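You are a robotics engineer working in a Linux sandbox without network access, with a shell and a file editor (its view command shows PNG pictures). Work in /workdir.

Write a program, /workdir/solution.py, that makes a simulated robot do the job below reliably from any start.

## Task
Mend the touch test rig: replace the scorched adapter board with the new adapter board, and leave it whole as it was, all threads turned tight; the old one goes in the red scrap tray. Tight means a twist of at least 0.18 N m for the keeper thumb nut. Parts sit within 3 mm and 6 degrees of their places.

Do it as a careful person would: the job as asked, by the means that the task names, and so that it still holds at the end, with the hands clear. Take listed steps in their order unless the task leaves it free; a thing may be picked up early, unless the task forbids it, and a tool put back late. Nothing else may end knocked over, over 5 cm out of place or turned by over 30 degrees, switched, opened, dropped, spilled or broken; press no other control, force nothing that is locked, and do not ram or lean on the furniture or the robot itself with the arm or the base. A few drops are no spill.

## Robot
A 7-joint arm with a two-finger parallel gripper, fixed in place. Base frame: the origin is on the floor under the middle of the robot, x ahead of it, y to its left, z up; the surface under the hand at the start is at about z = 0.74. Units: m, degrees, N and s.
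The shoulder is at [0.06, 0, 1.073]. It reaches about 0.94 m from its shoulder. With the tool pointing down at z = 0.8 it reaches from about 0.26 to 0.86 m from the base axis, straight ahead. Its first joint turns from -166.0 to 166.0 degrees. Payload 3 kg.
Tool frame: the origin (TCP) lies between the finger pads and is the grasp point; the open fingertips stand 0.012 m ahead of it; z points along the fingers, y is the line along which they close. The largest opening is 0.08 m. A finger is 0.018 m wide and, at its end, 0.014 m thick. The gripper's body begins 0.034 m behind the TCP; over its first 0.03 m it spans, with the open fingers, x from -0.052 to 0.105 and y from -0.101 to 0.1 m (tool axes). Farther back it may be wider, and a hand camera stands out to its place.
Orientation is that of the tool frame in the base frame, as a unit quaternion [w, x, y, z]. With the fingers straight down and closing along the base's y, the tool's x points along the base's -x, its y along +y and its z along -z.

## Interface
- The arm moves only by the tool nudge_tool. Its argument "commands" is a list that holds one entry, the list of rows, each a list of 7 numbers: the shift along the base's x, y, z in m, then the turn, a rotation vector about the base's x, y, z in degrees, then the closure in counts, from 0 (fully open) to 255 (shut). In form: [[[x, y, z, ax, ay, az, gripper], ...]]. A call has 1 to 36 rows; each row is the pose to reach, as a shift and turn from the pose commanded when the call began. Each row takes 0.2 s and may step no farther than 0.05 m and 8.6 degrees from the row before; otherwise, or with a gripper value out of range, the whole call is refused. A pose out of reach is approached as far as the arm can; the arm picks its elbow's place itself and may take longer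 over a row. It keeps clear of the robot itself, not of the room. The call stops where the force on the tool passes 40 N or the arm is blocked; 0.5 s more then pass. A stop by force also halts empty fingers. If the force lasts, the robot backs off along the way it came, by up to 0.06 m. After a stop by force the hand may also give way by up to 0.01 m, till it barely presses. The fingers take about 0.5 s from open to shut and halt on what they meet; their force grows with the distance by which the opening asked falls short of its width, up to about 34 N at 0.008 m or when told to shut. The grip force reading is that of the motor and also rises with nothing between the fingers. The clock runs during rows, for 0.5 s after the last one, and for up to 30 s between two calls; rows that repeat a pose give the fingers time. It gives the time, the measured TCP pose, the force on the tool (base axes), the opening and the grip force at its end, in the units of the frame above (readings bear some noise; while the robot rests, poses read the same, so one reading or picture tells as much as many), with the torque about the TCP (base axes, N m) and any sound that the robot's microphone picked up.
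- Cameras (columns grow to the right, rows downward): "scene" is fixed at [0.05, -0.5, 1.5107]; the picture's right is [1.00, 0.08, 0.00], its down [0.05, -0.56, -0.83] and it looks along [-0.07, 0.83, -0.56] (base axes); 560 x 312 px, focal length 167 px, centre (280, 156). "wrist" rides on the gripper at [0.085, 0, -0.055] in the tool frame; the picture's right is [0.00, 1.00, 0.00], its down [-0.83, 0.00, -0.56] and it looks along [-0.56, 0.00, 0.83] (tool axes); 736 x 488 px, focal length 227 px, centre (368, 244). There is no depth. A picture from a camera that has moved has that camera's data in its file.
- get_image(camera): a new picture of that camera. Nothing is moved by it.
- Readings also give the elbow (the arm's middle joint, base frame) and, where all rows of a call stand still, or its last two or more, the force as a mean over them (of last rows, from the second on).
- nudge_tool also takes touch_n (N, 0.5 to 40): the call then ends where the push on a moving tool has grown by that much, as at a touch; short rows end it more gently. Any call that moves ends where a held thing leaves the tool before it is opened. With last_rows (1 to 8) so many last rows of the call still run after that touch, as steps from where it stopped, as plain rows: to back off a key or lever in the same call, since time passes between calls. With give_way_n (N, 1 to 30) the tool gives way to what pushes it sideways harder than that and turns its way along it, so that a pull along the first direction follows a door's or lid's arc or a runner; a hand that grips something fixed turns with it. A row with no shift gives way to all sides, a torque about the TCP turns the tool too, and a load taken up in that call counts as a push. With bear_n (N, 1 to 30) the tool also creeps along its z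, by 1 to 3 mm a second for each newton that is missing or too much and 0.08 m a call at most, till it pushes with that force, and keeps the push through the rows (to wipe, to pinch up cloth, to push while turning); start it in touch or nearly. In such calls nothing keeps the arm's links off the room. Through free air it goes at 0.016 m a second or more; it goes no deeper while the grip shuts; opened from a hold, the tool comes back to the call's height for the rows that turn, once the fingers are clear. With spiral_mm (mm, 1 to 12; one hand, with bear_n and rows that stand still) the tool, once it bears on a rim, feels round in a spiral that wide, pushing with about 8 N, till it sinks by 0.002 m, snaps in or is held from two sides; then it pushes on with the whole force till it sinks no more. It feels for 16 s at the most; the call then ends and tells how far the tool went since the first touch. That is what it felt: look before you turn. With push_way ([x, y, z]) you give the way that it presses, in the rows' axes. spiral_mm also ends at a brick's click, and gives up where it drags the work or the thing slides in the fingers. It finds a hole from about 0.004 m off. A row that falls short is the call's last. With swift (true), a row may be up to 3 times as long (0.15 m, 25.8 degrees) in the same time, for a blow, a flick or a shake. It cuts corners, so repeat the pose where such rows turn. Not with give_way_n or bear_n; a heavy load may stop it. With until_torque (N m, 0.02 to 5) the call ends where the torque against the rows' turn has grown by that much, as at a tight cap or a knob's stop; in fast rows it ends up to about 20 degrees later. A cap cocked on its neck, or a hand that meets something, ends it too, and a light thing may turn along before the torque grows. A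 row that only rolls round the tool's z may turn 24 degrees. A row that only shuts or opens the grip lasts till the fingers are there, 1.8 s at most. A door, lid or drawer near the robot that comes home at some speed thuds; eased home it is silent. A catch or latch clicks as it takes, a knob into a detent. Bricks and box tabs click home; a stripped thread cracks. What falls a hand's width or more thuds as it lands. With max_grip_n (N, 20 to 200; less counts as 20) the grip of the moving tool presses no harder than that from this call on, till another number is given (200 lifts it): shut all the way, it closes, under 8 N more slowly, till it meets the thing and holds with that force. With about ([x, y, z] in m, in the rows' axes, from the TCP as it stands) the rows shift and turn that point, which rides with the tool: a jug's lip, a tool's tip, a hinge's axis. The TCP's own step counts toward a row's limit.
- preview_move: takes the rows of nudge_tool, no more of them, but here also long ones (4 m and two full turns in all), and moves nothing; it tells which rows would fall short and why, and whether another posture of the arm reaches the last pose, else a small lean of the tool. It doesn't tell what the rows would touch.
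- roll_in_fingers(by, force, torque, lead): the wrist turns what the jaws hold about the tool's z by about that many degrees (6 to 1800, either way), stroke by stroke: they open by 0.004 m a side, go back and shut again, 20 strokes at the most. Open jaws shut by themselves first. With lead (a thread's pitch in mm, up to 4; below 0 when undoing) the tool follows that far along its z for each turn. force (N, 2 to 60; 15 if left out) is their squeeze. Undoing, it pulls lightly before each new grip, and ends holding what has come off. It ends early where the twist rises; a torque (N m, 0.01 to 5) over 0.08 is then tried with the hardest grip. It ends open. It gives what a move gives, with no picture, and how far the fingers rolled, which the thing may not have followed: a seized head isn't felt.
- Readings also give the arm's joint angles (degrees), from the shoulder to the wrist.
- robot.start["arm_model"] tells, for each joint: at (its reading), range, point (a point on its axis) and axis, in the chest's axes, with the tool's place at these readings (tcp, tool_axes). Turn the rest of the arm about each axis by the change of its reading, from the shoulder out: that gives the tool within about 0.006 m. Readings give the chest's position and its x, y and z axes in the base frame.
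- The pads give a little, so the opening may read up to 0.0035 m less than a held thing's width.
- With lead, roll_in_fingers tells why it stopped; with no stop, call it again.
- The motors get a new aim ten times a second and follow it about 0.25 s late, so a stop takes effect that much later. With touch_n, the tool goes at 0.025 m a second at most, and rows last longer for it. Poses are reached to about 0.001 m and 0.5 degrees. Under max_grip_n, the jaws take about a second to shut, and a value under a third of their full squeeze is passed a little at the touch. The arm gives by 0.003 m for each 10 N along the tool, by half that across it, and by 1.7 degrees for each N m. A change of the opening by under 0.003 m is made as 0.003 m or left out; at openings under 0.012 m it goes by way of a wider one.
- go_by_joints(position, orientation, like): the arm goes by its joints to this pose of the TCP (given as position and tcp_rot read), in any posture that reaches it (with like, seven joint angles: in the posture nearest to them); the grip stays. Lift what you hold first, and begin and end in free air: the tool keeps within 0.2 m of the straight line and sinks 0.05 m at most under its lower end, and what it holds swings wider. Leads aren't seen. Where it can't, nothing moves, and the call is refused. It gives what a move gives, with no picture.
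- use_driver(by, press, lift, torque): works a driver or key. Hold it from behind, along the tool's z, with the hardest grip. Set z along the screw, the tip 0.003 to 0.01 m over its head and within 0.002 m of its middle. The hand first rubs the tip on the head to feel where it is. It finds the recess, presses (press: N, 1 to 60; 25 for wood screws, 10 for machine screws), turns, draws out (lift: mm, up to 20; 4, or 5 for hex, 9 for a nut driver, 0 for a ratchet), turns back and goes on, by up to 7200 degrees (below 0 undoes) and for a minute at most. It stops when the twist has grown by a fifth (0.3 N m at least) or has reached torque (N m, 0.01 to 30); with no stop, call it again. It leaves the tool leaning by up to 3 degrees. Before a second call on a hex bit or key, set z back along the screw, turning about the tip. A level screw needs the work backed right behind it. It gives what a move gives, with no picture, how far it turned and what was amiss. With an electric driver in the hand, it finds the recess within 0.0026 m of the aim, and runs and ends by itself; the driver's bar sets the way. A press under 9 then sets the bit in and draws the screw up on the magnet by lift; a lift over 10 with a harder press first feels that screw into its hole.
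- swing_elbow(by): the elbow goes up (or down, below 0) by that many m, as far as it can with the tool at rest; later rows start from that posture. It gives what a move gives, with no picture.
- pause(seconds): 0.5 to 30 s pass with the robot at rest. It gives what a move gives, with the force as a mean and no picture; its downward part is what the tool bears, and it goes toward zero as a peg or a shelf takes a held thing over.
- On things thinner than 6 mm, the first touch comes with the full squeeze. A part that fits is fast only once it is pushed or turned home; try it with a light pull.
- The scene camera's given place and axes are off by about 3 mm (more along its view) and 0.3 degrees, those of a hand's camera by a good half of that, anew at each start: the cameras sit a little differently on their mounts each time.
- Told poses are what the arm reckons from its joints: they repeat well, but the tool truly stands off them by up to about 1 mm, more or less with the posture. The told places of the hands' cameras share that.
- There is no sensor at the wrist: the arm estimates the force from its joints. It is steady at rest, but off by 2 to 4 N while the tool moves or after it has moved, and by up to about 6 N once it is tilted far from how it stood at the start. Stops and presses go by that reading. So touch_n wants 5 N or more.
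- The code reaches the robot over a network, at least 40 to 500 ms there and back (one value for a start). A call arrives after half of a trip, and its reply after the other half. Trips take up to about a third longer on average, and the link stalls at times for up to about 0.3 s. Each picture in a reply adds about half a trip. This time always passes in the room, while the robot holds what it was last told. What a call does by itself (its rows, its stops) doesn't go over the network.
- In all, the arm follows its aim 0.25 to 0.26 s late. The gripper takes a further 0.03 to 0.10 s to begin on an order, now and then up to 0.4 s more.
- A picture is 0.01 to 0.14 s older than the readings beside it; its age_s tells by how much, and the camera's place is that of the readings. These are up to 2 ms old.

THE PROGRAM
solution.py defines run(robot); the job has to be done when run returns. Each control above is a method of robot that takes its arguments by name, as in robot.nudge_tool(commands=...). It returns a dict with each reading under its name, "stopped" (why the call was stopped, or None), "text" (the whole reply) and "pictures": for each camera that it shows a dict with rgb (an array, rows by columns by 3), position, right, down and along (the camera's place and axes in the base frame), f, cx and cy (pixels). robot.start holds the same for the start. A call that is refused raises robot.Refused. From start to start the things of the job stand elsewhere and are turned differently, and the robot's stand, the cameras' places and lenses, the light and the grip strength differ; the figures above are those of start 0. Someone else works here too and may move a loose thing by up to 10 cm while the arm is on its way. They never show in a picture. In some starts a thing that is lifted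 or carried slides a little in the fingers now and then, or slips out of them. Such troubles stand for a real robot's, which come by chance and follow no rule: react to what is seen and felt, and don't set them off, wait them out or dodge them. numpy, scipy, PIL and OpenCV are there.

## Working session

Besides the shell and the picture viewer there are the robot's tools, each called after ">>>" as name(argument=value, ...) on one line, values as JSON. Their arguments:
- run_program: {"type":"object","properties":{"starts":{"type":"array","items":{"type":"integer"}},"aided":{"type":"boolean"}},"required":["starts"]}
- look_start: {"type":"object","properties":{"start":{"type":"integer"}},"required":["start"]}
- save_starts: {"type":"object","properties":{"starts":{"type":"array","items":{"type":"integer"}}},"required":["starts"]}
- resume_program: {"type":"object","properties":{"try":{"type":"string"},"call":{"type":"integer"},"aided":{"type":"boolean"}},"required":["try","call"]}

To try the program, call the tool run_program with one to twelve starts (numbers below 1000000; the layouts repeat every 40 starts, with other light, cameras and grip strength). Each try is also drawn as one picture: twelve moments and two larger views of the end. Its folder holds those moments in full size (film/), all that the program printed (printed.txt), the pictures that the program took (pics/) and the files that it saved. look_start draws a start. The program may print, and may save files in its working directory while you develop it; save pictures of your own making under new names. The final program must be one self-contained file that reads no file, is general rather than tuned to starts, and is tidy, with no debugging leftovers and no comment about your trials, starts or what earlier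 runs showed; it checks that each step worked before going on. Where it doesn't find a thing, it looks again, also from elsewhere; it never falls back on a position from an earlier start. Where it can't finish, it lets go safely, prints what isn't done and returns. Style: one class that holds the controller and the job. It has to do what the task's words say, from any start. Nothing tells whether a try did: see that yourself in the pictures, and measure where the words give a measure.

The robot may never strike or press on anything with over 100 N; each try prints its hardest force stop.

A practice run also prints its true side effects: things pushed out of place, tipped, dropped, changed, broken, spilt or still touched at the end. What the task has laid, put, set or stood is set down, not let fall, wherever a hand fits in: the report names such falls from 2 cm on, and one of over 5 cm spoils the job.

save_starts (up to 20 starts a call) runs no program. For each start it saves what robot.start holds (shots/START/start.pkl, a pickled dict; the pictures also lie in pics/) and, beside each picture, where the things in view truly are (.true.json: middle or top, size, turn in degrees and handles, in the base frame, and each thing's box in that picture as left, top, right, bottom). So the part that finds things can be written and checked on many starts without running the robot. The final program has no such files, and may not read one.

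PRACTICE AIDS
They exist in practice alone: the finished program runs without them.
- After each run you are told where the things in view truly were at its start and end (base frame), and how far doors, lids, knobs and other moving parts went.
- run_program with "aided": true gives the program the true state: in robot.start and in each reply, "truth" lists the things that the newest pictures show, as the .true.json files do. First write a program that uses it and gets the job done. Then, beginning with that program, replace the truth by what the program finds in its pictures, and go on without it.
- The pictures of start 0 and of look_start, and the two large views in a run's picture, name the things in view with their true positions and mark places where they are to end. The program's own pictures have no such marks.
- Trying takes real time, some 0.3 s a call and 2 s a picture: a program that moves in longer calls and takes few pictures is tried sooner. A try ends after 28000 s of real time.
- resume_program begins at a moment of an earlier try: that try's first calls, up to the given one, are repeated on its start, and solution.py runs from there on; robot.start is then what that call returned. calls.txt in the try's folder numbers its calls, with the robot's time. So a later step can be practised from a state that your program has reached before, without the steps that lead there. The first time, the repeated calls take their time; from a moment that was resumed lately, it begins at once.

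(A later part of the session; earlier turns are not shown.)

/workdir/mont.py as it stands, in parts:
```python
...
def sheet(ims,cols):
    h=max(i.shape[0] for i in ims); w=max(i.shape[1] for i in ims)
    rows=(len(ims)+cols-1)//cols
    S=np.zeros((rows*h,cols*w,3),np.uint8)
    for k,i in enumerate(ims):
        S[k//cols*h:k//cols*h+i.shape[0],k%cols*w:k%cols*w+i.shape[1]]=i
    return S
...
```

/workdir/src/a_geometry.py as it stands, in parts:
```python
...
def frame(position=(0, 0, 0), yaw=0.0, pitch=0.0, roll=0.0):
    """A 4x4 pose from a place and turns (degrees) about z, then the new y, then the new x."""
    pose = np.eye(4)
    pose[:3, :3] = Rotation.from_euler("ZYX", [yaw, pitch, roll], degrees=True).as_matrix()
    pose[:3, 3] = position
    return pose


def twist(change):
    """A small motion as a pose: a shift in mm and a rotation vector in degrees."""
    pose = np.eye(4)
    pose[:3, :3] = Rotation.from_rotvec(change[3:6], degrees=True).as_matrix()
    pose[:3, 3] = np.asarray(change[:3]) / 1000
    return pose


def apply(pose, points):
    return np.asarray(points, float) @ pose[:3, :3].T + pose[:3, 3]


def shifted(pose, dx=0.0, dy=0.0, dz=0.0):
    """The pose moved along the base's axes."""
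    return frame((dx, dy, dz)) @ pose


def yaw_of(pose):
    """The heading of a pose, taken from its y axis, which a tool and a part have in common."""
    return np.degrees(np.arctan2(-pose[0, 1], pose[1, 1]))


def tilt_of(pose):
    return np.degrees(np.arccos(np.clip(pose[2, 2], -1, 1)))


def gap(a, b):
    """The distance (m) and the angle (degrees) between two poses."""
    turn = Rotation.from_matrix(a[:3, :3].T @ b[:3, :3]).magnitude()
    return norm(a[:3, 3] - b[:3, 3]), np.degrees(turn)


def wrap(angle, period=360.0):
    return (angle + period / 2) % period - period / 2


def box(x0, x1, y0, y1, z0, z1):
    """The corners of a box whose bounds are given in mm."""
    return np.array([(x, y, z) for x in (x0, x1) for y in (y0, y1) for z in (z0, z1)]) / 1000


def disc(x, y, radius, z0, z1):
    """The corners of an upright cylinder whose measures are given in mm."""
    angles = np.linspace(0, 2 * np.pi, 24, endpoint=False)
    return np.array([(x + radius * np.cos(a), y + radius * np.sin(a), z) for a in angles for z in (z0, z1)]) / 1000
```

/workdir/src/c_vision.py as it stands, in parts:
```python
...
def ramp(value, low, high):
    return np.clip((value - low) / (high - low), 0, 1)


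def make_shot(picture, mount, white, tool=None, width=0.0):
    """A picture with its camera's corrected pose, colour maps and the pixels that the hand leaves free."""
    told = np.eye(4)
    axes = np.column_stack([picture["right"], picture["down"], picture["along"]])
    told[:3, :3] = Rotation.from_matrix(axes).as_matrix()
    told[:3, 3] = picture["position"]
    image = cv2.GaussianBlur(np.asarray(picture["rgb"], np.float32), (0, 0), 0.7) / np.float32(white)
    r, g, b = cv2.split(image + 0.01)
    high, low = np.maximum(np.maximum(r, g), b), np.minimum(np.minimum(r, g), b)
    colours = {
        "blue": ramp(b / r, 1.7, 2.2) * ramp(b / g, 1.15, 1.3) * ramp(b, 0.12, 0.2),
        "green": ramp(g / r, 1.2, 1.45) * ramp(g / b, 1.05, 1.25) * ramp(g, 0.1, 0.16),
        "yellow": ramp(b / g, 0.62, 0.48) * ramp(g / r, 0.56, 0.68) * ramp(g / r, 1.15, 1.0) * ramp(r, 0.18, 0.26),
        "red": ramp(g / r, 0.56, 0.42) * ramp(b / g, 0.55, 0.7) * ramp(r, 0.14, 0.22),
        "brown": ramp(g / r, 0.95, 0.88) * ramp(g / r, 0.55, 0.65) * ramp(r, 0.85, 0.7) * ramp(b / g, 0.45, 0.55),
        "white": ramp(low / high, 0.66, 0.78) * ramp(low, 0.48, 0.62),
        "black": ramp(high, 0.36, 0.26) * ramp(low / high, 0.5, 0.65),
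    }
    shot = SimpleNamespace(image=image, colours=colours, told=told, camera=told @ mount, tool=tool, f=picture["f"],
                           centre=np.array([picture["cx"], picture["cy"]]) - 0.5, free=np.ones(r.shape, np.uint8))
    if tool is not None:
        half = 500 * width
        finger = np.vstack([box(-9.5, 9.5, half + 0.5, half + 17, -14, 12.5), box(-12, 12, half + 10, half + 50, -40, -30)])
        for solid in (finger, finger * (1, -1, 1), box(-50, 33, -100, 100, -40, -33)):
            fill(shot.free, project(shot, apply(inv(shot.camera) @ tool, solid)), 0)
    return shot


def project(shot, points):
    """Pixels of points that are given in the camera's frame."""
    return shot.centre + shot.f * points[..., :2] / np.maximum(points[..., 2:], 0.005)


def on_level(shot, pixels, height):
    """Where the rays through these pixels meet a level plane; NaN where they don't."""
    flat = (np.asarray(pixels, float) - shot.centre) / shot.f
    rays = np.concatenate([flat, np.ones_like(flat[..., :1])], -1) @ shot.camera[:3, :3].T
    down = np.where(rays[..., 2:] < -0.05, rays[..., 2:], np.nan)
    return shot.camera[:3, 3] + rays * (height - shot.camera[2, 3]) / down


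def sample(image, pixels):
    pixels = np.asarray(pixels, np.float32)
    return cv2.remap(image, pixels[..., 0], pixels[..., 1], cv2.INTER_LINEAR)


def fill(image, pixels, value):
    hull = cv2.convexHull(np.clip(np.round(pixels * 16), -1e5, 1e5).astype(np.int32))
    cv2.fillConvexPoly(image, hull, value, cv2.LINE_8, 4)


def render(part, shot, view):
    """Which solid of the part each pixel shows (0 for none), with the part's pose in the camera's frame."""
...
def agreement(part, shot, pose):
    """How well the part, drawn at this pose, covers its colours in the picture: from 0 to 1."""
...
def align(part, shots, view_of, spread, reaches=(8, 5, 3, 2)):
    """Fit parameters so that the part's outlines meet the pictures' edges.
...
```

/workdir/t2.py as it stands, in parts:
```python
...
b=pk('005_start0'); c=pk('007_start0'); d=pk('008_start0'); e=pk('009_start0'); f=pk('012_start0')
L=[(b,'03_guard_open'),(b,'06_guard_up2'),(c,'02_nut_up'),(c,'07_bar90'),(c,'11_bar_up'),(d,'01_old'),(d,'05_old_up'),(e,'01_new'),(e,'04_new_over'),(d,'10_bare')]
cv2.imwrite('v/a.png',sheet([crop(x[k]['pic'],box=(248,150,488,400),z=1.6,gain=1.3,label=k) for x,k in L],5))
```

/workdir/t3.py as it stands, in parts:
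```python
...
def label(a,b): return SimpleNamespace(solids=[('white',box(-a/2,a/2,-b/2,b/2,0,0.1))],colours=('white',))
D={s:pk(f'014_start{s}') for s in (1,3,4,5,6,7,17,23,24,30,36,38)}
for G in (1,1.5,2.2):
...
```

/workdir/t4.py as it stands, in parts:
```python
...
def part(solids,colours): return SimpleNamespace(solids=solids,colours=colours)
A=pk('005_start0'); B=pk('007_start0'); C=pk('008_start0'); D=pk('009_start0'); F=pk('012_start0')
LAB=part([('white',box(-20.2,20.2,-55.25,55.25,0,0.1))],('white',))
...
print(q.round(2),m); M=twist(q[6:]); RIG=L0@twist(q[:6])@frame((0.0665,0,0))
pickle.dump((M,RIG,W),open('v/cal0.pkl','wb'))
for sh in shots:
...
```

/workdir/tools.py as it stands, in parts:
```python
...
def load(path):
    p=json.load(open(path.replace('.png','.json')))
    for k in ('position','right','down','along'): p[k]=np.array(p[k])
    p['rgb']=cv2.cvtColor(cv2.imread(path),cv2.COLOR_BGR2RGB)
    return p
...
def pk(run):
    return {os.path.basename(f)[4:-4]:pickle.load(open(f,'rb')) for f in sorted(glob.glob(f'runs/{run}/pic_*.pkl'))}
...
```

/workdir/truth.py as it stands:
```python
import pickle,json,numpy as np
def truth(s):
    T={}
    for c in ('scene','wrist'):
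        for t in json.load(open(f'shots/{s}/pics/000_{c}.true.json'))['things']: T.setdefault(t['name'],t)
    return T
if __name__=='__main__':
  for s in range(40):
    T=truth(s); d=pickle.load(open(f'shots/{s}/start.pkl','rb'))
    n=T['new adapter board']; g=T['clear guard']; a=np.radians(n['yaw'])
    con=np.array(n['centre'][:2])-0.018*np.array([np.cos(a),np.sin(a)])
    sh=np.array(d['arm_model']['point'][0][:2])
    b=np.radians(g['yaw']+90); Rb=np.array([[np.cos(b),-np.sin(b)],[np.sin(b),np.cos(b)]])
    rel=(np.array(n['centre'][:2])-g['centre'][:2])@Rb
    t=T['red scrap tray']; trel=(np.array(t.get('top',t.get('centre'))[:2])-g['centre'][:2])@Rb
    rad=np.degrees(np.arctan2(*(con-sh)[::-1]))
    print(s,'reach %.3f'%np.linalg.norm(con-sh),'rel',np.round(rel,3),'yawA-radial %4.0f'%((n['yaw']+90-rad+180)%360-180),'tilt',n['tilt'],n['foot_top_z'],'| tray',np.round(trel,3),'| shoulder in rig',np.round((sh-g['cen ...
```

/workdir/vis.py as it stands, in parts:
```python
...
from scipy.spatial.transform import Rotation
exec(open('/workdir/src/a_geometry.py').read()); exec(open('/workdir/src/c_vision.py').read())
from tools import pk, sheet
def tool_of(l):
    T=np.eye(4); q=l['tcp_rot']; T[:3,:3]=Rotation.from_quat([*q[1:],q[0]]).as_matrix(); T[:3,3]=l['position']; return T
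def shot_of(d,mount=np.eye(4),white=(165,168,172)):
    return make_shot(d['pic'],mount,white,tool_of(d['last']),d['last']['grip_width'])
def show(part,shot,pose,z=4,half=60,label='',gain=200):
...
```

```bash
cd /workdir; grep -A4 "^roll" runs/012_start0/printed.txt | cut -c1-420; grep -v "^ " runs/011_start0/printed.txt | grep -E "TIGHT|inc" | cut -c1-150 | awk '{print $1,$6,$7,$(NF-5),$(NF-4),$(NF-3),$(NF-2)}' | head -20; cat runs/010_start0/solution.py | tail -16; grep -v "^ " runs/010_start0/printed.txt | cut -c1-140 | head -14; grep -h -v "^ " runs/013_start0/printed.txt | cut -c1-200 | grep -B2 -A1 snap
```

```text
roll       t=597.9 p=[0.6643, 0.062, 0.806] e=[24.8  0.1 -0.2] F=[-0.2, 0.4, -0.8] T=[0.09, -0.04, 0.08] w=0.0397 gf=0.1 j7=-10.1 the twist at the wrist rose to the torque asked for ['fingers rolled: 17.0', 'strokes: 2']
.0729]
chest axes: [[1.0, 0.0, 0.0], [0.0, 1.0, 0.0], [0.0, 0.0, 1.0]]
stops so far: 1, the hardest at 40 N
fingers rolled: 17.0
--
roll       t=605.5 p=[0.6637, 0.0624, 0.8063] e=[-64.8   0.2  -0.4] F=[0.4, 0.1, 0.0] T=[0.16, 0.0, -0.13] w=0.0387 gf=0.1 j7=66.3  ['fingers rolled: 90.0', 'strokes: 2']
ow: [0.299, 0.046, 1.2909]
chest position: [0.0001, 0.0001, 1.0729]
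chest axes: [[1.0, 0.0, 0.0], [0.0, 1.0, 0.0], [0.0, 0.0, 1.0]]
stops so far: 1, the hardest at 40 N
TIGHT e=[-74.9 -0.1 T=[0.23, -0.09, 0.15] w=0.0246
TIGHT e=[-75. -0. T=[0.36, -0.05, 0.06] w=0.0246
TIGHT e=[-75. -0.3 T=[0.34, 0.2, 0.0] w=0.0246
TIGHT e=[-74.9 0. T=[0.2, -0.03, -0.09] w=0.0246
TIGHT e=[-75.3 0.1 T=[0.16, -0.32, 0.07] w=0.0246
TIGHT e=[-74.8 -0.3 T=[0.2, -0.29, -0.15] w=0.0246
TIGHT e=[-11.8 0.1 w=0.0246 gf=33.9 j7=22.2 stopped
inc e=[43.4 0.1 T=[0.21, 0.26, 0.17] w=0.0248
inc e=[41.6 0.2 T=[-0.02, 0.14, 0.15] w=0.0248
inc e=[39.6 0.2 T=[0.14, 0.21, 0.25] w=0.0248
inc e=[37.9 0.2 T=[0.03, -0.05, 0.31] w=0.0248
inc e=[36. 0.2 T=[0.09, -0.08, 0.33] w=0.0248
inc e=[33.9 0.2 T=[-0.05, 0.16, 0.38] w=0.0248
inc e=[31.8 0.1 T=[-0.02, 0.02, 0.33] w=0.0248
inc e=[29.8 0.1 T=[0.02, 0.03, 0.49] w=0.0248
inc e=[27.7 0.1 T=[0.25, 0.22, 0.36] w=0.0248
inc e=[26.1 0. T=[0.13, 0.05, 0.37] w=0.0248
inc e=[23.9 0. T=[0.16, 0.06, 0.34] w=0.025
inc e=[21.9 -0.1 T=[0.13, 0.21, 0.48] w=0.025
inc e=[19.5 -0. T=[-0.01, 0.23, 0.27] w=0.0251
    for x in r['truth']:
        if key in x['name']: print('     ',{k:v for k,v in x.items() if k in('centre','yaw','tilt','foot_top_z')})
def turn(c,by,dz,step=20,tag='turn',**kw):
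    n=int(np.ceil(abs(by)/step))
    c.rows([[0,0,dz*k/n,0,0,by*k/n,c.g] for k in range(1,n+1)],tag,**kw)
def run(robot):
    c=C(robot,255)
    turn(c,90,0); tr(c.pic(),'nut')
    c.move(c.p+[0,0,-0.0015]); tr(c.pic(),'nut')
    turn(c,-180,-0.0005,step=12); tr(c.pic(),'nut')
    c.move(c.p+[0,0,0.0035],hold=2,tag='pull'); tr(c.pic(),'nut')
    c.move(c.p+[0,0,-0.002],hold=2); 
    for k in range(14):
        c.grip(0.036); turn(c,180,0,step=22.5); c.grip(0)
        turn(c,-180,-0.0005,step=12,until_torque=0.2,tag='TIGHT'); st=c.last['stopped']; tr(c.pic(),'nut')
        if st: break
turn       t=413.9 p=[0.6638, 0.0611, 0.8122] e=[89.5 -0.   0.2] F=[-0.4, -1.5, -1.1] T=[0.27, -0.11, -0.19] w=0.0253 gf=33.7 j7=-66.6  
move       t=415.1 p=[0.6638, 0.0611, 0.8122] e=[89.6 -0.   0.2] F=[-2.3, -1.8, 3.1] T=[0.29, -0.07, -0.14] w=0.0251 gf=33.9 j7=-66.7  
turn       t=419.0 p=[0.6638, 0.0624, 0.8116] e=[-89.6  -0.1   0.1] F=[-0.5, 1.4, 2.1] T=[0.11, 0.12, -0.04] w=0.0251 gf=34.2 j7=90.5  
pull       t=420.6 p=[0.6638, 0.0624, 0.8116] e=[-89.6  -0.2   0. ] F=[2.8, 1.6, -6.1] T=[0.14, 0.04, 0.0] w=0.0251 gf=34.0 j7=90.5  
move       t=422.1 p=[0.6638, 0.0624, 0.8116] e=[-89.6  -0.2   0. ] F=[0.8, 2.2, -2.3] T=[0.12, 0.09, 0.01] w=0.0251 gf=34.1 j7=90.5  
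grip       t=423.4 p=[0.664, 0.0615, 0.8117] e=[-90.2  -0.2  -0. ] F=[1.4, 0.2, -1.8] T=[0.18, 0.04, -0.01] w=0.0362 gf=0.0 j7=90.9  
turn       t=425.7 p=[0.6639, 0.0619, 0.8117] e=[90.6 -0.2  0. ] F=[-0.5, 1.8, 1.0] T=[-0.09, -0.2, 0.11] w=0.0362 gf=0.0 j7=-67.2  
grip       t=427.0 p=[0.664, 0.0615, 0.8116] e=[90.2 -0.1 -0.1] F=[0.1, 1.5, 0.5] T=[0.0, -0.11, 0.1] w=0.0251 gf=34.1 j7=-66.9  
TIGHT      t=430.7 p=[0.6637, 0.062, 0.8109] e=[-90.3  -0.    0.2] F=[-2.7, 5.2, -0.7] T=[0.04, -0.25, -0.04] w=0.0251 gf=34.3 j7=91.3  
grip       t=432.0 p=[0.6639, 0.0614, 0.8108] e=[-90.    0.    0.2] F=[-1.1, 1.8, -1.1] T=[-0.07, -0.12, -0.05] w=0.0362 gf=0.2 j7=91.0  
turn       t=434.3 p=[0.6639, 0.061, 0.8107] e=[90.6 -0.  -0.3] F=[-1.9, -0.1, -1.6] T=[0.17, -0.22, 0.06] w=0.0362 gf=0.1 j7=-67.6  
grip       t=435.6 p=[0.6639, 0.0609, 0.8105] e=[90.   0.  -0.2] F=[-2.0, -0.2, -1.9] T=[0.33, -0.36, 0.07] w=0.0253 gf=34.1 j7=-67.1  
TIGHT      t=439.5 p=[0.6639, 0.0629, 0.8099] e=[-90.4   0.1   0.2] F=[-1.8, 2.3, -0.3] T=[0.1, -0.04, 0.14] w=0.0253 gf=34.6 j7=90.5  
grip       t=441.0 p=[0.664, 0.0613, 0.8104] e=[-89.8   0.2   0.3] F=[-0.4, -0.7, -1.1] T=[0.22, -0.08, 0.06] w=0.0362 gf=0.1 j7=90.0  
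move       t=637.8 p=[0.6644, 0.0859, 0.8279] e=[-0.3 -0.1  0.3] F=[-5.4, -2.2, 19.6] T=[0.26, 0.18, 0.16] w=0.0354 gf=33.9 j7=7.7  
move       t=639.1 p=[0.6644, 0.0859, 0.8278] e=[-0.3 -0.   0.3] F=[-6.4, -2.3, 21.5] T=[0.25, 0.2, 0.18] w=0.0354 gf=34.1 j7=7.8  
move       t=640.4 p=[0.6639, 0.0859, 0.8269] e=[-0.3 -0.1  0.3] F=[-8.6, -3.3, 22.7] T=[0.51, 0.12, 0.12] w=0.0354 gf=34.1 j7=7.6  ['heard: snap']
```

```bash
cd /workdir; cat > t6.py <<'E'
from vis import *
from truth import truth
def part(solids,colours): return SimpleNamespace(solids=solids,colours=colours)
LAB=part([('white',box(-86.5,-46.1,-55.25,55.25,0.3,0.4))],('white',))
CAL={}
def orth(sh,rig,z,xr,yr,res=0.001):
    X,Y=np.meshgrid(np.arange(xr[1],xr[0],-res),np.arange(yr[1],yr[0],-res),indexing='ij')
    P=np.stack([X,Y,np.full(X.shape,z)],-1)
    im=np.clip(sample(sh.image,project(sh,apply(inv(sh.camera)@rig,P)))[...,::-1]*200,0,255).astype(np.uint8).copy()
    for x in np.arange(-0.2,0.2,0.05):
        r=int(round((xr[1]-x)/res))
        if 0<=r<im.shape[0]: im[r,::5]=(255,255,0); cv2.putText(im,'%d'%round(x*1000),(2,r-2),0,0.4,(0,255,255),1)
    for y in np.arange(-0.5,0.6,0.05):
        c=int(round((yr[1]-y)/res))
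        if 0<=c<im.shape[1]: im[::5,c]=(255,255,0); cv2.putText(im,'%d'%round(y*1000),(c+2,12),0,0.4,(0,255,255),1)
    return im
ims=[]
for s in (1,3,4,5,6,7,17,23,24,30,36,38):
    a=pk(f'014_start{s}'); g=truth(s)['clear guard']
    rig=frame((*g['centre'][:2],0.776),g['yaw']+90)
    shots=[shot_of(a[k]) for k in ('02_cal','03_cal','04_cal')]
    q,m=align(LAB,shots,lambda q,sh: inv(sh.told@twist(q[6:12]))@rig@twist(q[:6]),[10,10,0,0,0,5,2,2,3,.3,.3,.3],(10,6,3,2))
    CAL[s]=(twist(q[6:]),rig@twist(q[:6]))
    if s in (1,4,17): ims.append(orth(shot_of(a['01_high'],CAL[s][0]),CAL[s][1],-0.036,(-0.21,0.16),(-0.43,0.5)))
    if s==17: big=orth(shot_of(a['03_cal'],CAL[s][0]),CAL[s][1],0,(-0.115,0.1),(-0.1,0.22),0.0006)
pickle.dump(CAL,open('v/cal.pkl','wb'))
cv2.imwrite('v/a.png',sheet(ims+[big],2))
E
python t6.py
```

```text
(no output)
```

View /workdir/v/a.png

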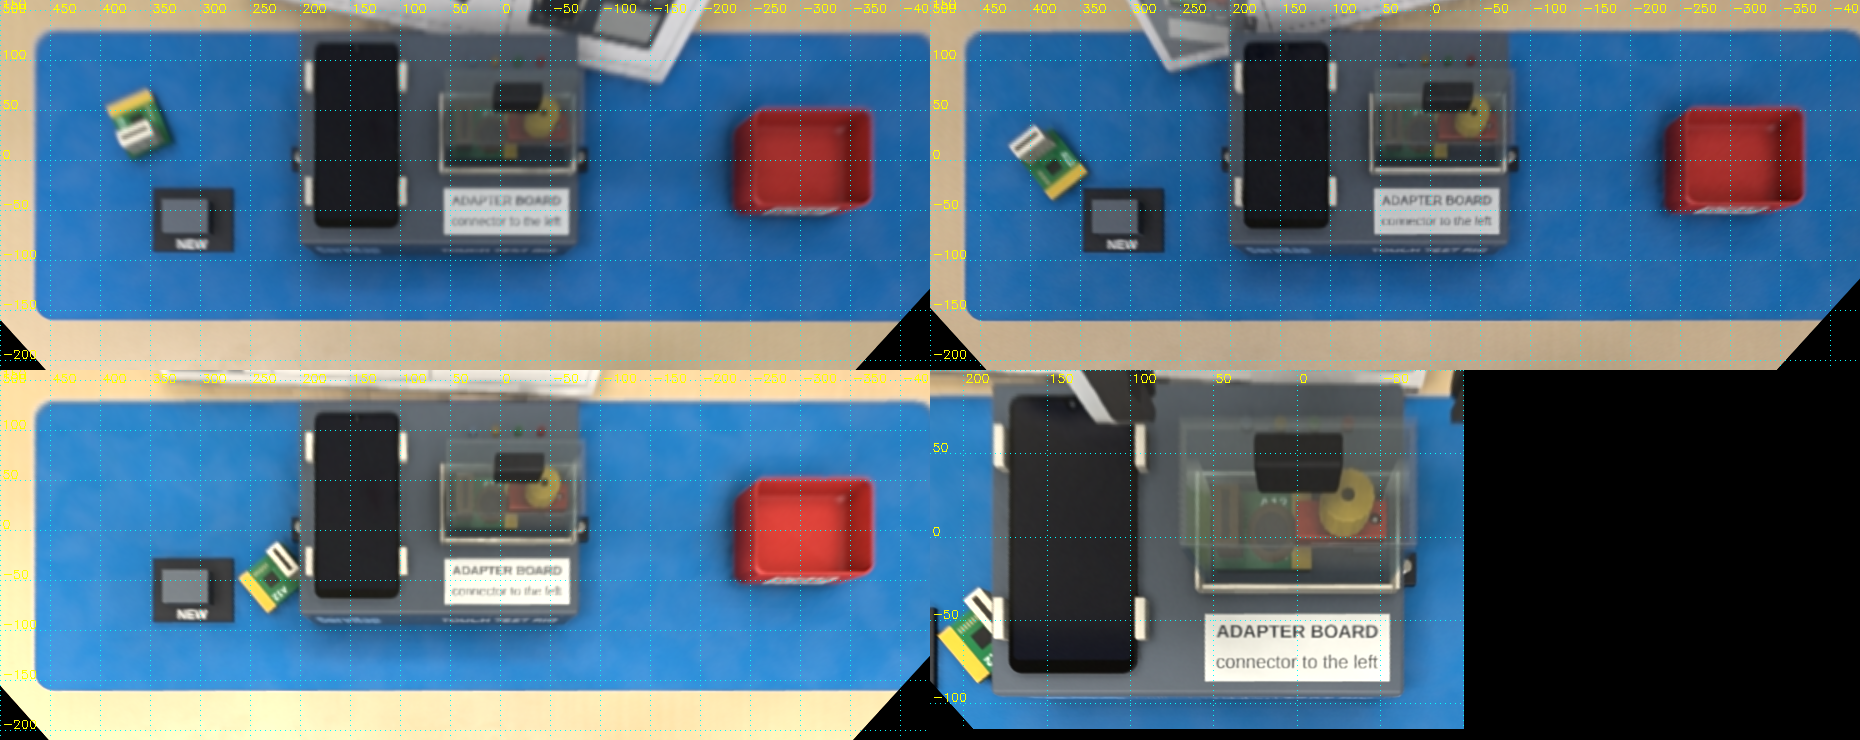

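```bash
cd /workdir; cat > t7.py <<'E'
from vis import *
M,RIG,W=pickle.load(open('v/cal0.pkl','rb'))
D=pk('009_start0'); ims=[]
for k in ('01_new','04_new_over'):
    sh=shot_of(D[k],M,W); print(D[k]['last']['grip_width']); res=0.0002
    Z,Y=np.meshgrid(np.arange(0.02,-0.04,-res),np.arange(-0.08,0.08,res),indexing='ij')
    P=np.stack([np.full(Z.shape,0.009),Y,Z],-1)
    im=np.clip(sample(sh.image*(0.7+0.3*sh.free[...,None]).astype(np.float32),project(sh,apply(inv(sh.camera)@sh.tool,P)))[...,::-1]*230,0,255).astype(np.uint8).copy()
    for z in range(-30,20,10): r=int((20-z)*5); im[r,::5]=(255,255,0); cv2.putText(im,str(z),(2,r-2),0,0.4,(0,255,255),1)
    for y in range(-70,80,10): c=int((y+80)*5); im[::5,c]=(255,255,0); cv2.putText(im,str(y),(c+2,12),0,0.4,(0,255,255),1)
    ims.append(im)
cv2.imwrite('v/a.png',sheet(ims,2))
E
python t7.py
```

```text
0.0294
0.0131
```

View /workdir/v/a.png

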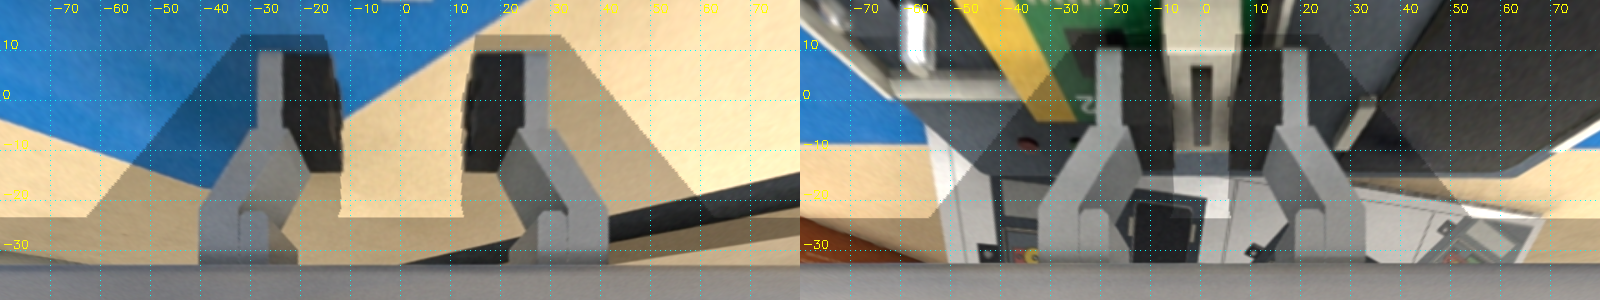

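```bash
cd /workdir; cat > src/0_head.py <<'E'
"""Mend the touch test rig: swap the scorched adapter board for the new one and close the rig up again.

Poses are 4x4 matrices in the base frame. The hand's frame is the tool's frame turned over, so that its z points up
when the fingers point down. A part's frame lies in the middle of its foot and, when the part is in its place, has the
rig's axes: x away from the robot, y to the left, z up. The rig's own frame lies on its top, in the middle of the rim.
"""
from itertools import product
from types import SimpleNamespace

import cv2
import numpy as np
from numpy.linalg import inv, norm
from scipy.spatial.transform import Rotation


E
cat > src/b_models.py <<'E'

# ---------------------------------------------------------------- what the things look like

def make_part(name, colours, solids, bulk, grips=(), seat=None, period=360):
    """A thing to be found. It is told by its `colours`; `solids` are the convex pieces that show, `bulk` the boxes it
    fills, `grips` (hand's pose, width, cost) the ways to hold it, `seat` its place in the rig, `period` its symmetry."""
    return SimpleNamespace(name=name, colours=colours, solids=solids, bulk=bulk, grips=grips, period=period,
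                           seat=None if seat is None else frame(seat), pose=None, steady=False)


def make_board(name, marks, connector):
    solids = [("green", box(-22, 22, -28, 28, 4.4, 6)), ("yellow", box(-22.1, 22.1, -28.1, -16.9, 5.9, 6.1)), marks,
              (connector, box(-15.8, 15.8, 11.1, 24.9, 6, 17.7))]
    grips = [(frame((0, 0.018, 0.021), yaw), width, cost)
             for yaw, width, cost in ((0, 0.014, 0), (180, 0.014, 20), (90, 0.032, 30), (-90, 0.032, 30))]
    return make_part(name, ("green", "yellow"), solids, [box(-22, 22, -28, 28, 0, 7), box(-16, 16, 11, 25, 0, 18)],
                     grips, (0, 0.02, 0))


def make_parts():
    guard = make_part("guard", ("black",), [("black", box(-6.5, 6.5, -17.55, 17.55, 38.5, 51))],
                      [box(-29, 29, -54, 54, 0, 37), box(-7, 7, -18, 18, 0, 51)],
                      [(frame((0, 0, 0.051)), 0.036, 0), (frame((0, 0, 0.051), 180), 0.036, 20)], (0, 0, 0), 180)
    nut = make_part("thumb nut", ("yellow",), [("yellow", disc(0, 0, 13, 3.9, 14.4))], [box(-13, 13, -13, 13, 0, 15)],
                    [(frame((0, 0, 0.0145), yaw), 0.026, abs(yaw) / 100) for yaw in range(-90, 181, 30)],
                    (0, -0.024, 0.015), 0)
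    holes = [("plain", disc(0, y, 3.3, 8.9, 9.1)) for y in (-0.5, -17.5)]
    bar = make_part("keeper bar", ("red",), [("red", box(-9.95, 9.95, -24.45, 24.45, 0.2, 9))] + holes,
                    [box(-10, 10, -24.5, 24.5, 0, 9)],
                    [(frame((0, 0, 0.014), 90), 0.02, 0), (frame((0, 0, 0.014), -90), 0.02, 20)], (0, -0.0235, 0.006))
    old = make_board("scorched board", ("plain", disc(0, -5, 15, 6.2, 6.4)), "brown")
    new = make_board("new board", ("plain", box(-6, 6, -9, 3, 6.2, 7.2)), "white")
    tray = make_part("scrap tray", ("red",), [("red", np.vstack([disc(x, y, 12, 0, 25) for x in (-33, 33) for y in (-43, 43)]))],
                     [box(-45, 45, -55, 55, 0, 25)], period=180)
    return guard, nut, bar, old, new, tray


def finger_shapes(width):
    """The two fingers at this opening as convex pieces in the hand's frame."""
    half = 500 * width
    pad = box(-9, 9, half, half + 15, -12, 15)
    link = np.vstack([box(-9, 9, half + 6, half + 15, 6, 6), box(-10, 10, half + 8, half + 26.5, 22, 36)])
    return [piece * (1, side, 1) for piece in (pad, link) for side in (1, -1)]


def spread_over(corners, spacing):
    """Points all over the underside of a box, and its corners."""
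    low, high = corners.min(0), corners.max(0)
    xs, ys = (np.linspace(low[k], high[k], 2 + int((high[k] - low[k]) / spacing)) for k in (0, 1))
    return np.vstack([corners, [(x, y, low[2]) for x in xs for y in ys]])


TABLE = 0.74
RIG_TOP = TABLE + 0.036
LABEL = make_part("label", ("white",), [("white", box(-86.45, -46.05, -55.25, 55.25, 0.3, 0.4))], [])
HOUSING = box(-96, 92, -65, 185, -36, 0)
FIXTURES = [HOUSING, box(-12, 12, -78, 200, -36, -29), box(-84, 84, 86, 184, 0, 13),     # feet, phone
            box(-35, 35, -60, 60, 0, 7), box(-3, 3, -27, -21, 0, 28), box(-3, 3, -44, -38, 0, 15)]   # rim, stud, pin
PALM = spread_over(box(-105, 52, -101, 101, 31, 64), 0.008)
TURN_OVER = np.diag([-1.0, 1.0, -1.0, 1.0])
PITCH = 0.001
FLAT = (4, 4, 0, 0, 0, 6)
TILTED = (6, 6, 6, 12, 12, 8)
IN_HAND = (3, 0.2, 3, 0.3, 8, 0.3)

E
python - <<'E'
s=open('/workdir/src/c_vision.py').read()
a=s.index('def make_shot'); b=s.index('def project')
s=s[:a]+'''def make_shot(picture, mount, cast, hand=None, width=0.0):
    """A picture with its camera's corrected pose, colour maps and the pixels that the hand leaves free."""
    told = np.eye(4)
    axes = np.column_stack([picture["right"], picture["down"], picture["along"]])
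    told[:3, :3] = Rotation.from_matrix(axes).as_matrix()
    told[:3, 3] = picture["position"]
    image = cv2.GaussianBlur(np.asarray(picture["rgb"], np.float32), (0, 0), 0.7) / np.float32(cast)
    mat = (image[..., 2] > 2.2 * image[..., 0]) & (image[..., 2] > 60)
    image /= np.median(image[mat][:, 2]) / 0.83 if mat.sum() > 3000 else 165.0
    r, g, b = cv2.split(image + 0.01)
    high, low = np.maximum(np.maximum(r, g), b), np.minimum(np.minimum(r, g), b)
    colours = {
        "blue": ramp(b / r, 1.7, 2.2) * ramp(b / g, 1.15, 1.3) * ramp(b, 0.12, 0.2),
        "green": ramp(g / r, 1.2, 1.45) * ramp(g / b, 1.05, 1.25) * ramp(g, 0.1, 0.16),
        "yellow": ramp(b / g, 0.62, 0.48) * ramp(g / r, 0.56, 0.68) * ramp(g / r, 1.15, 1.0) * ramp(r, 0.18, 0.26),
        "red": ramp(g / r, 0.56, 0.42) * ramp(b / g, 0.55, 0.7) * ramp(r, 0.14, 0.22),
        "brown": ramp(g / r, 0.95, 0.88) * ramp(g / r, 0.55, 0.65) * ramp(r, 0.85, 0.7) * ramp(b / g, 0.45, 0.55),
        "white": ramp(low / high, 0.68, 0.78) * ramp(low, 0.48, 0.62),
        "black": ramp(high, 0.36, 0.26) * ramp(low / high, 0.5, 0.65),
    }
    colours["plain"] = 1 - np.maximum(np.maximum(colours["green"], colours["yellow"]), colours["red"] * ramp(r, 0.25, 0.45))
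    shot = SimpleNamespace(image=image, colours=colours, told=told, camera=told @ mount, hand=hand, f=picture["f"],
                           centre=np.array([picture["cx"], picture["cy"]]) - 0.5, free=np.ones(r.shape, np.uint8))
    if hand is not None:
        for solid in finger_shapes(width + 0.001) + [box(-20, 50, -100, 100, 34, 40)]:
            fill(shot.free, project(shot, apply(inv(shot.camera) @ hand, solid)), 0)
        shot.free = cv2.erode(shot.free, np.ones((3, 3), np.uint8))
    return shot


'''+s[b:]
s+='''
def refine(part, shots, pose, spread):
    """The pose near this one that fits the pictures best, and how well it does: from 0 to 1."""
    change, met = align(part, shots, lambda change, shot: inv(shot.camera) @ pose @ twist(change), spread)
    pose = pose @ twist(change)
    return pose, np.sqrt(met * min(agreement(part, shot, pose) for shot in shots))


def blobs(shot, colours):
    """The middle and the area of each patch of these colours."""
    mask = (sum(shot.colours[colour] for colour in colours) * shot.free > 0.5).astype(np.uint8)
    mask = cv2.morphologyEx(mask, cv2.MORPH_CLOSE, np.ones((3, 3), np.uint8))
    _, _, stats, middles = cv2.connectedComponentsWithStats(mask)
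    return [(middle, area) for middle, area in zip(middles[1:], stats[1:, cv2.CC_STAT_AREA]) if area >= 30]


def guesses(part, shot, levels, allowed):
    """Poses at which the part, standing on one of these levels, would make one of the picture's colour patches."""
    keys = np.array([False] + [colour in part.colours for colour, _ in part.solids])
    heart = part.solids[0][1].mean(0)
    for (middle, area), level in product(blobs(shot, part.colours), levels):
        place = on_level(shot, middle, level + heart[2])
        if np.isnan(place).any() or not allowed(place, level):
            continue
        for yaw in range(0, max(part.period, 1), 15):
            pose = frame(place, yaw) @ frame(-heart)
            drawn = cv2.moments((keys[render(part, shot, inv(shot.camera) @ pose)] * shot.free), True)
            if 0.45 * drawn["m00"] < area < 2.2 * drawn["m00"]:
                centre = np.array([drawn["m10"], drawn["m01"]]) / drawn["m00"]
                pose = shifted(pose, *np.nan_to_num(place - on_level(shot, centre, place[2])))
                yield agreement(part, shot, pose), pose


def search(part, shot, levels, allowed, spreads):
    """The part's best pose anywhere in the picture, and how well it fits."""
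    best = sorted(guesses(part, shot, levels, allowed), key=lambda guess: -guess[0])[:4]
    fits = [refine(part, [shot], pose, spread) for (_, pose), spread in product(best, spreads)]
    return max(fits, key=lambda fit: fit[1], default=(None, 0.0))

'''
open('/workdir/src/c_vision.py','w').write(s)
s=open('/workdir/vis.py').read()
s=s.replace("exec(open('/workdir/src/a_geometry.py').read());","from itertools import product\nexec(open('/workdir/src/a_geometry.py').read()); exec(open('/workdir/src/b_models.py').read());")
s=s.replace("white=(165,168,172)):\n    return make_shot(d['pic'],mount,white,tool_of(d['last']),","white=(1,1,1)):\n    return make_shot(d['pic'],mount,np.array(white)/np.mean(white),tool_of(d['last'])@TURN_OVER,")
open('/workdir/vis.py','w').write(s)
E
cat > t8.py <<'E'
from vis import *
from truth import truth
import time
CAL=pickle.load(open('v/cal.pkl','rb'))
guard,nut,bar,old,new,tray=make_parts()
ims=[]
for s,(M,RIG) in CAL.items():
    a=pk(f'014_start{s}'); T=truth(s); t0=time.time()
    sh=shot_of(a['01_high'])
    p,q=search(LABEL,sh,[RIG_TOP],lambda p,l:True,[FLAT])
    out=f'{s}: rig q={q:.2f} d={gap(p,RIG)[0]*1000:.0f},{gap(p,RIG)[1]:.1f}'
    sh=shot_of(a['03_cal'],M); w=np.percentile(sample(sh.image,project(sh,apply(inv(sh.camera)@RIG,spread_over(LABEL.solids[0][1]*(1,0.9,1),0.003)))[None]),70,axis=(0,1))
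    ok=lambda p,l: apply(inv(RIG),p)[0]<0.12
    sh=shot_of(a['01_high'],M,w)
    p,q=search(tray,sh,[TABLE],ok,[FLAT]); out+=f' | tray q={q:.2f} {((inv(RIG)@p)[:2,3]*1000).round()} {wrap(yaw_of(inv(RIG)@p),180):.0f}'
    p,q=search(new,sh,[TABLE],ok,[FLAT,TILTED]); out+=f' | new q={q:.2f} tilt {tilt_of(p):.0f}'
    ss=[shot_of(a[k],M,w) for k in ('05_new','06_new','07_new')]
    p1,q1=search(new,ss[0],[TABLE],ok,[FLAT,TILTED])
    p3,q3=refine(new,ss,p1,TILTED); p2,q2=refine(new,ss[::2],p1,TILTED); n=T['new adapter board']
    out+=f' | q1={q1:.2f} e={gap(p1,p3)[0]*1000:.1f},{gap(p1,p3)[1]:.1f} q2={q2:.2f} e={gap(p2,p3)[0]*1000:.1f},{gap(p2,p3)[1]:.1f} tilt {tilt_of(p3):.1f}/{n["tilt"]} d={((apply(p3,(0,0,0.009))-n["centre"])*1000).round(1)}'
    g,q=refine(guard,[shot_of(a['03_cal'],M,w)],RIG,FLAT); out+=f' | guard {q:.2f} {((inv(RIG)@g)[:2,3]*1000).round(1)} {time.time()-t0:.1f}s'
    print(out); ims.append(show(new,ss[2],p3,z=3,half=50,label=str(s)))
cv2.imwrite('v/a.png',sheet(ims,6))
E
python t8.py
```

```text
1: rig q=0.94 d=1,0.1 | tray q=0.69 [ -11. -283.] -2 | new q=0.64 tilt 0 | q1=0.69 e=0.1,0.6 q2=0.68 e=0.2,0.5 tilt 0.5/0 d=[-0.6  0.3  0. ] | guard 0.95 [-0.8 -0.1] 1.2s
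3: rig q=0.00 d=2630,0.0 | tray q=0.73 [ -10. -285.] -2 | new q=0.70 tilt 1 | q1=0.82 e=0.4,0.9 q2=0.78 e=0.1,0.1 tilt 0.9/0 d=[0.  0.8 0.2] | guard 0.94 [-0.4 -0.1] 1.1s
4: rig q=0.93 d=132,180.0 | tray q=0.70 [ -10. -285.] -1 | new q=0.74 tilt 0 | q1=0.72 e=0.3,0.6 q2=0.70 e=0.3,0.2 tilt 0.2/0 d=[ 0.2  0.2 -0.1] | guard 0.96 [-0.4  0.2] 1.1s
5: rig q=0.92 d=132,179.8 | tray q=0.71 [ -10. -285.] -1 | new q=0.75 tilt 3 | q1=0.79 e=1.7,1.3 q2=0.80 e=0.1,0.7 tilt 4.1/5 d=[0.1 0.4 0.4] | guard 0.96 [-0.7  0. ] 1.3s
6: rig q=0.94 d=2,0.0 | tray q=0.68 [ -10. -283.] -3 | new q=0.67 tilt 13 | q1=0.80 e=0.4,0.7 q2=0.74 e=0.0,0.1 tilt 15.5/16 d=[-0.9  0.6  0.5] | guard 0.96 [-0.7 -0.1] 1.3s
7: rig q=0.94 d=1,0.2 | tray q=0.69 [ -11. -284.] -1 | new q=0.75 tilt 0 | q1=0.79 e=0.3,0.3 q2=0.78 e=0.2,0.2 tilt 0.2/0 d=[-1.9 -0.6  0.3] | guard 0.96 [-0.4 -0. ] 1.1s
17: rig q=0.96 d=2,0.2 | tray q=0.71 [ -10. -285.] -2 | new q=0.67 tilt 1 | q1=0.80 e=0.1,0.6 q2=0.77 e=0.4,0.3 tilt 0.6/0 d=[0.4 0.6 0.1] | guard 0.98 [-0.5 -0.1] 1.2s
23: rig q=0.92 d=133,179.8 | tray q=0.68 [ -11. -284.] -1 | new q=0.75 tilt 22 | q1=0.84 e=1.1,0.3 q2=0.83 e=0.5,0.4 tilt 20.9/21 d=[-0.5  0.4 -0.3] | guard 0.96 [-0.5  0.1] 1.2s
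24: rig q=0.96 d=3,0.2 | tray q=0.72 [ -12. -283.] -1 | new q=0.65 tilt 2 | q1=0.76 e=0.4,1.2 q2=0.71 e=0.1,0.3 tilt 1.1/0 d=[0.8 1.3 0.2] | guard 0.96 [-0.4  0. ] 1.0s
30: rig q=0.96 d=1,0.0 | tray q=0.70 [ -10. -282.] -2 | new q=0.68 tilt 13 | q1=0.81 e=2.4,1.3 q2=0.82 e=0.2,0.5 tilt 13.9/13 d=[-0.2  0.2  0.2] | guard 0.97 [-0.5  0. ] 1.2s
36: rig q=0.94 d=1,0.4 | tray q=0.72 [  -8. -287.] -2 | new q=0.73 tilt 26 | q1=0.83 e=0.7,0.3 q2=0.83 e=0.4,0.2 tilt 25.9/27 d=[-0.8  0.1  0. ] | guard 0.98 [-0.4  0.1] 1.1s
38: rig q=0.93 d=2,0.4 | tray q=0.71 [ -10. -284.] -2 | new q=0.69 tilt 3 | q1=0.75 e=0.2,0.9 q2=0.74 e=0.4,0.5 tilt 0.9/0 d=[-0.3 -0.5 -0. ] | guard 0.96 [-0.7 -0.1] 1.3s
```

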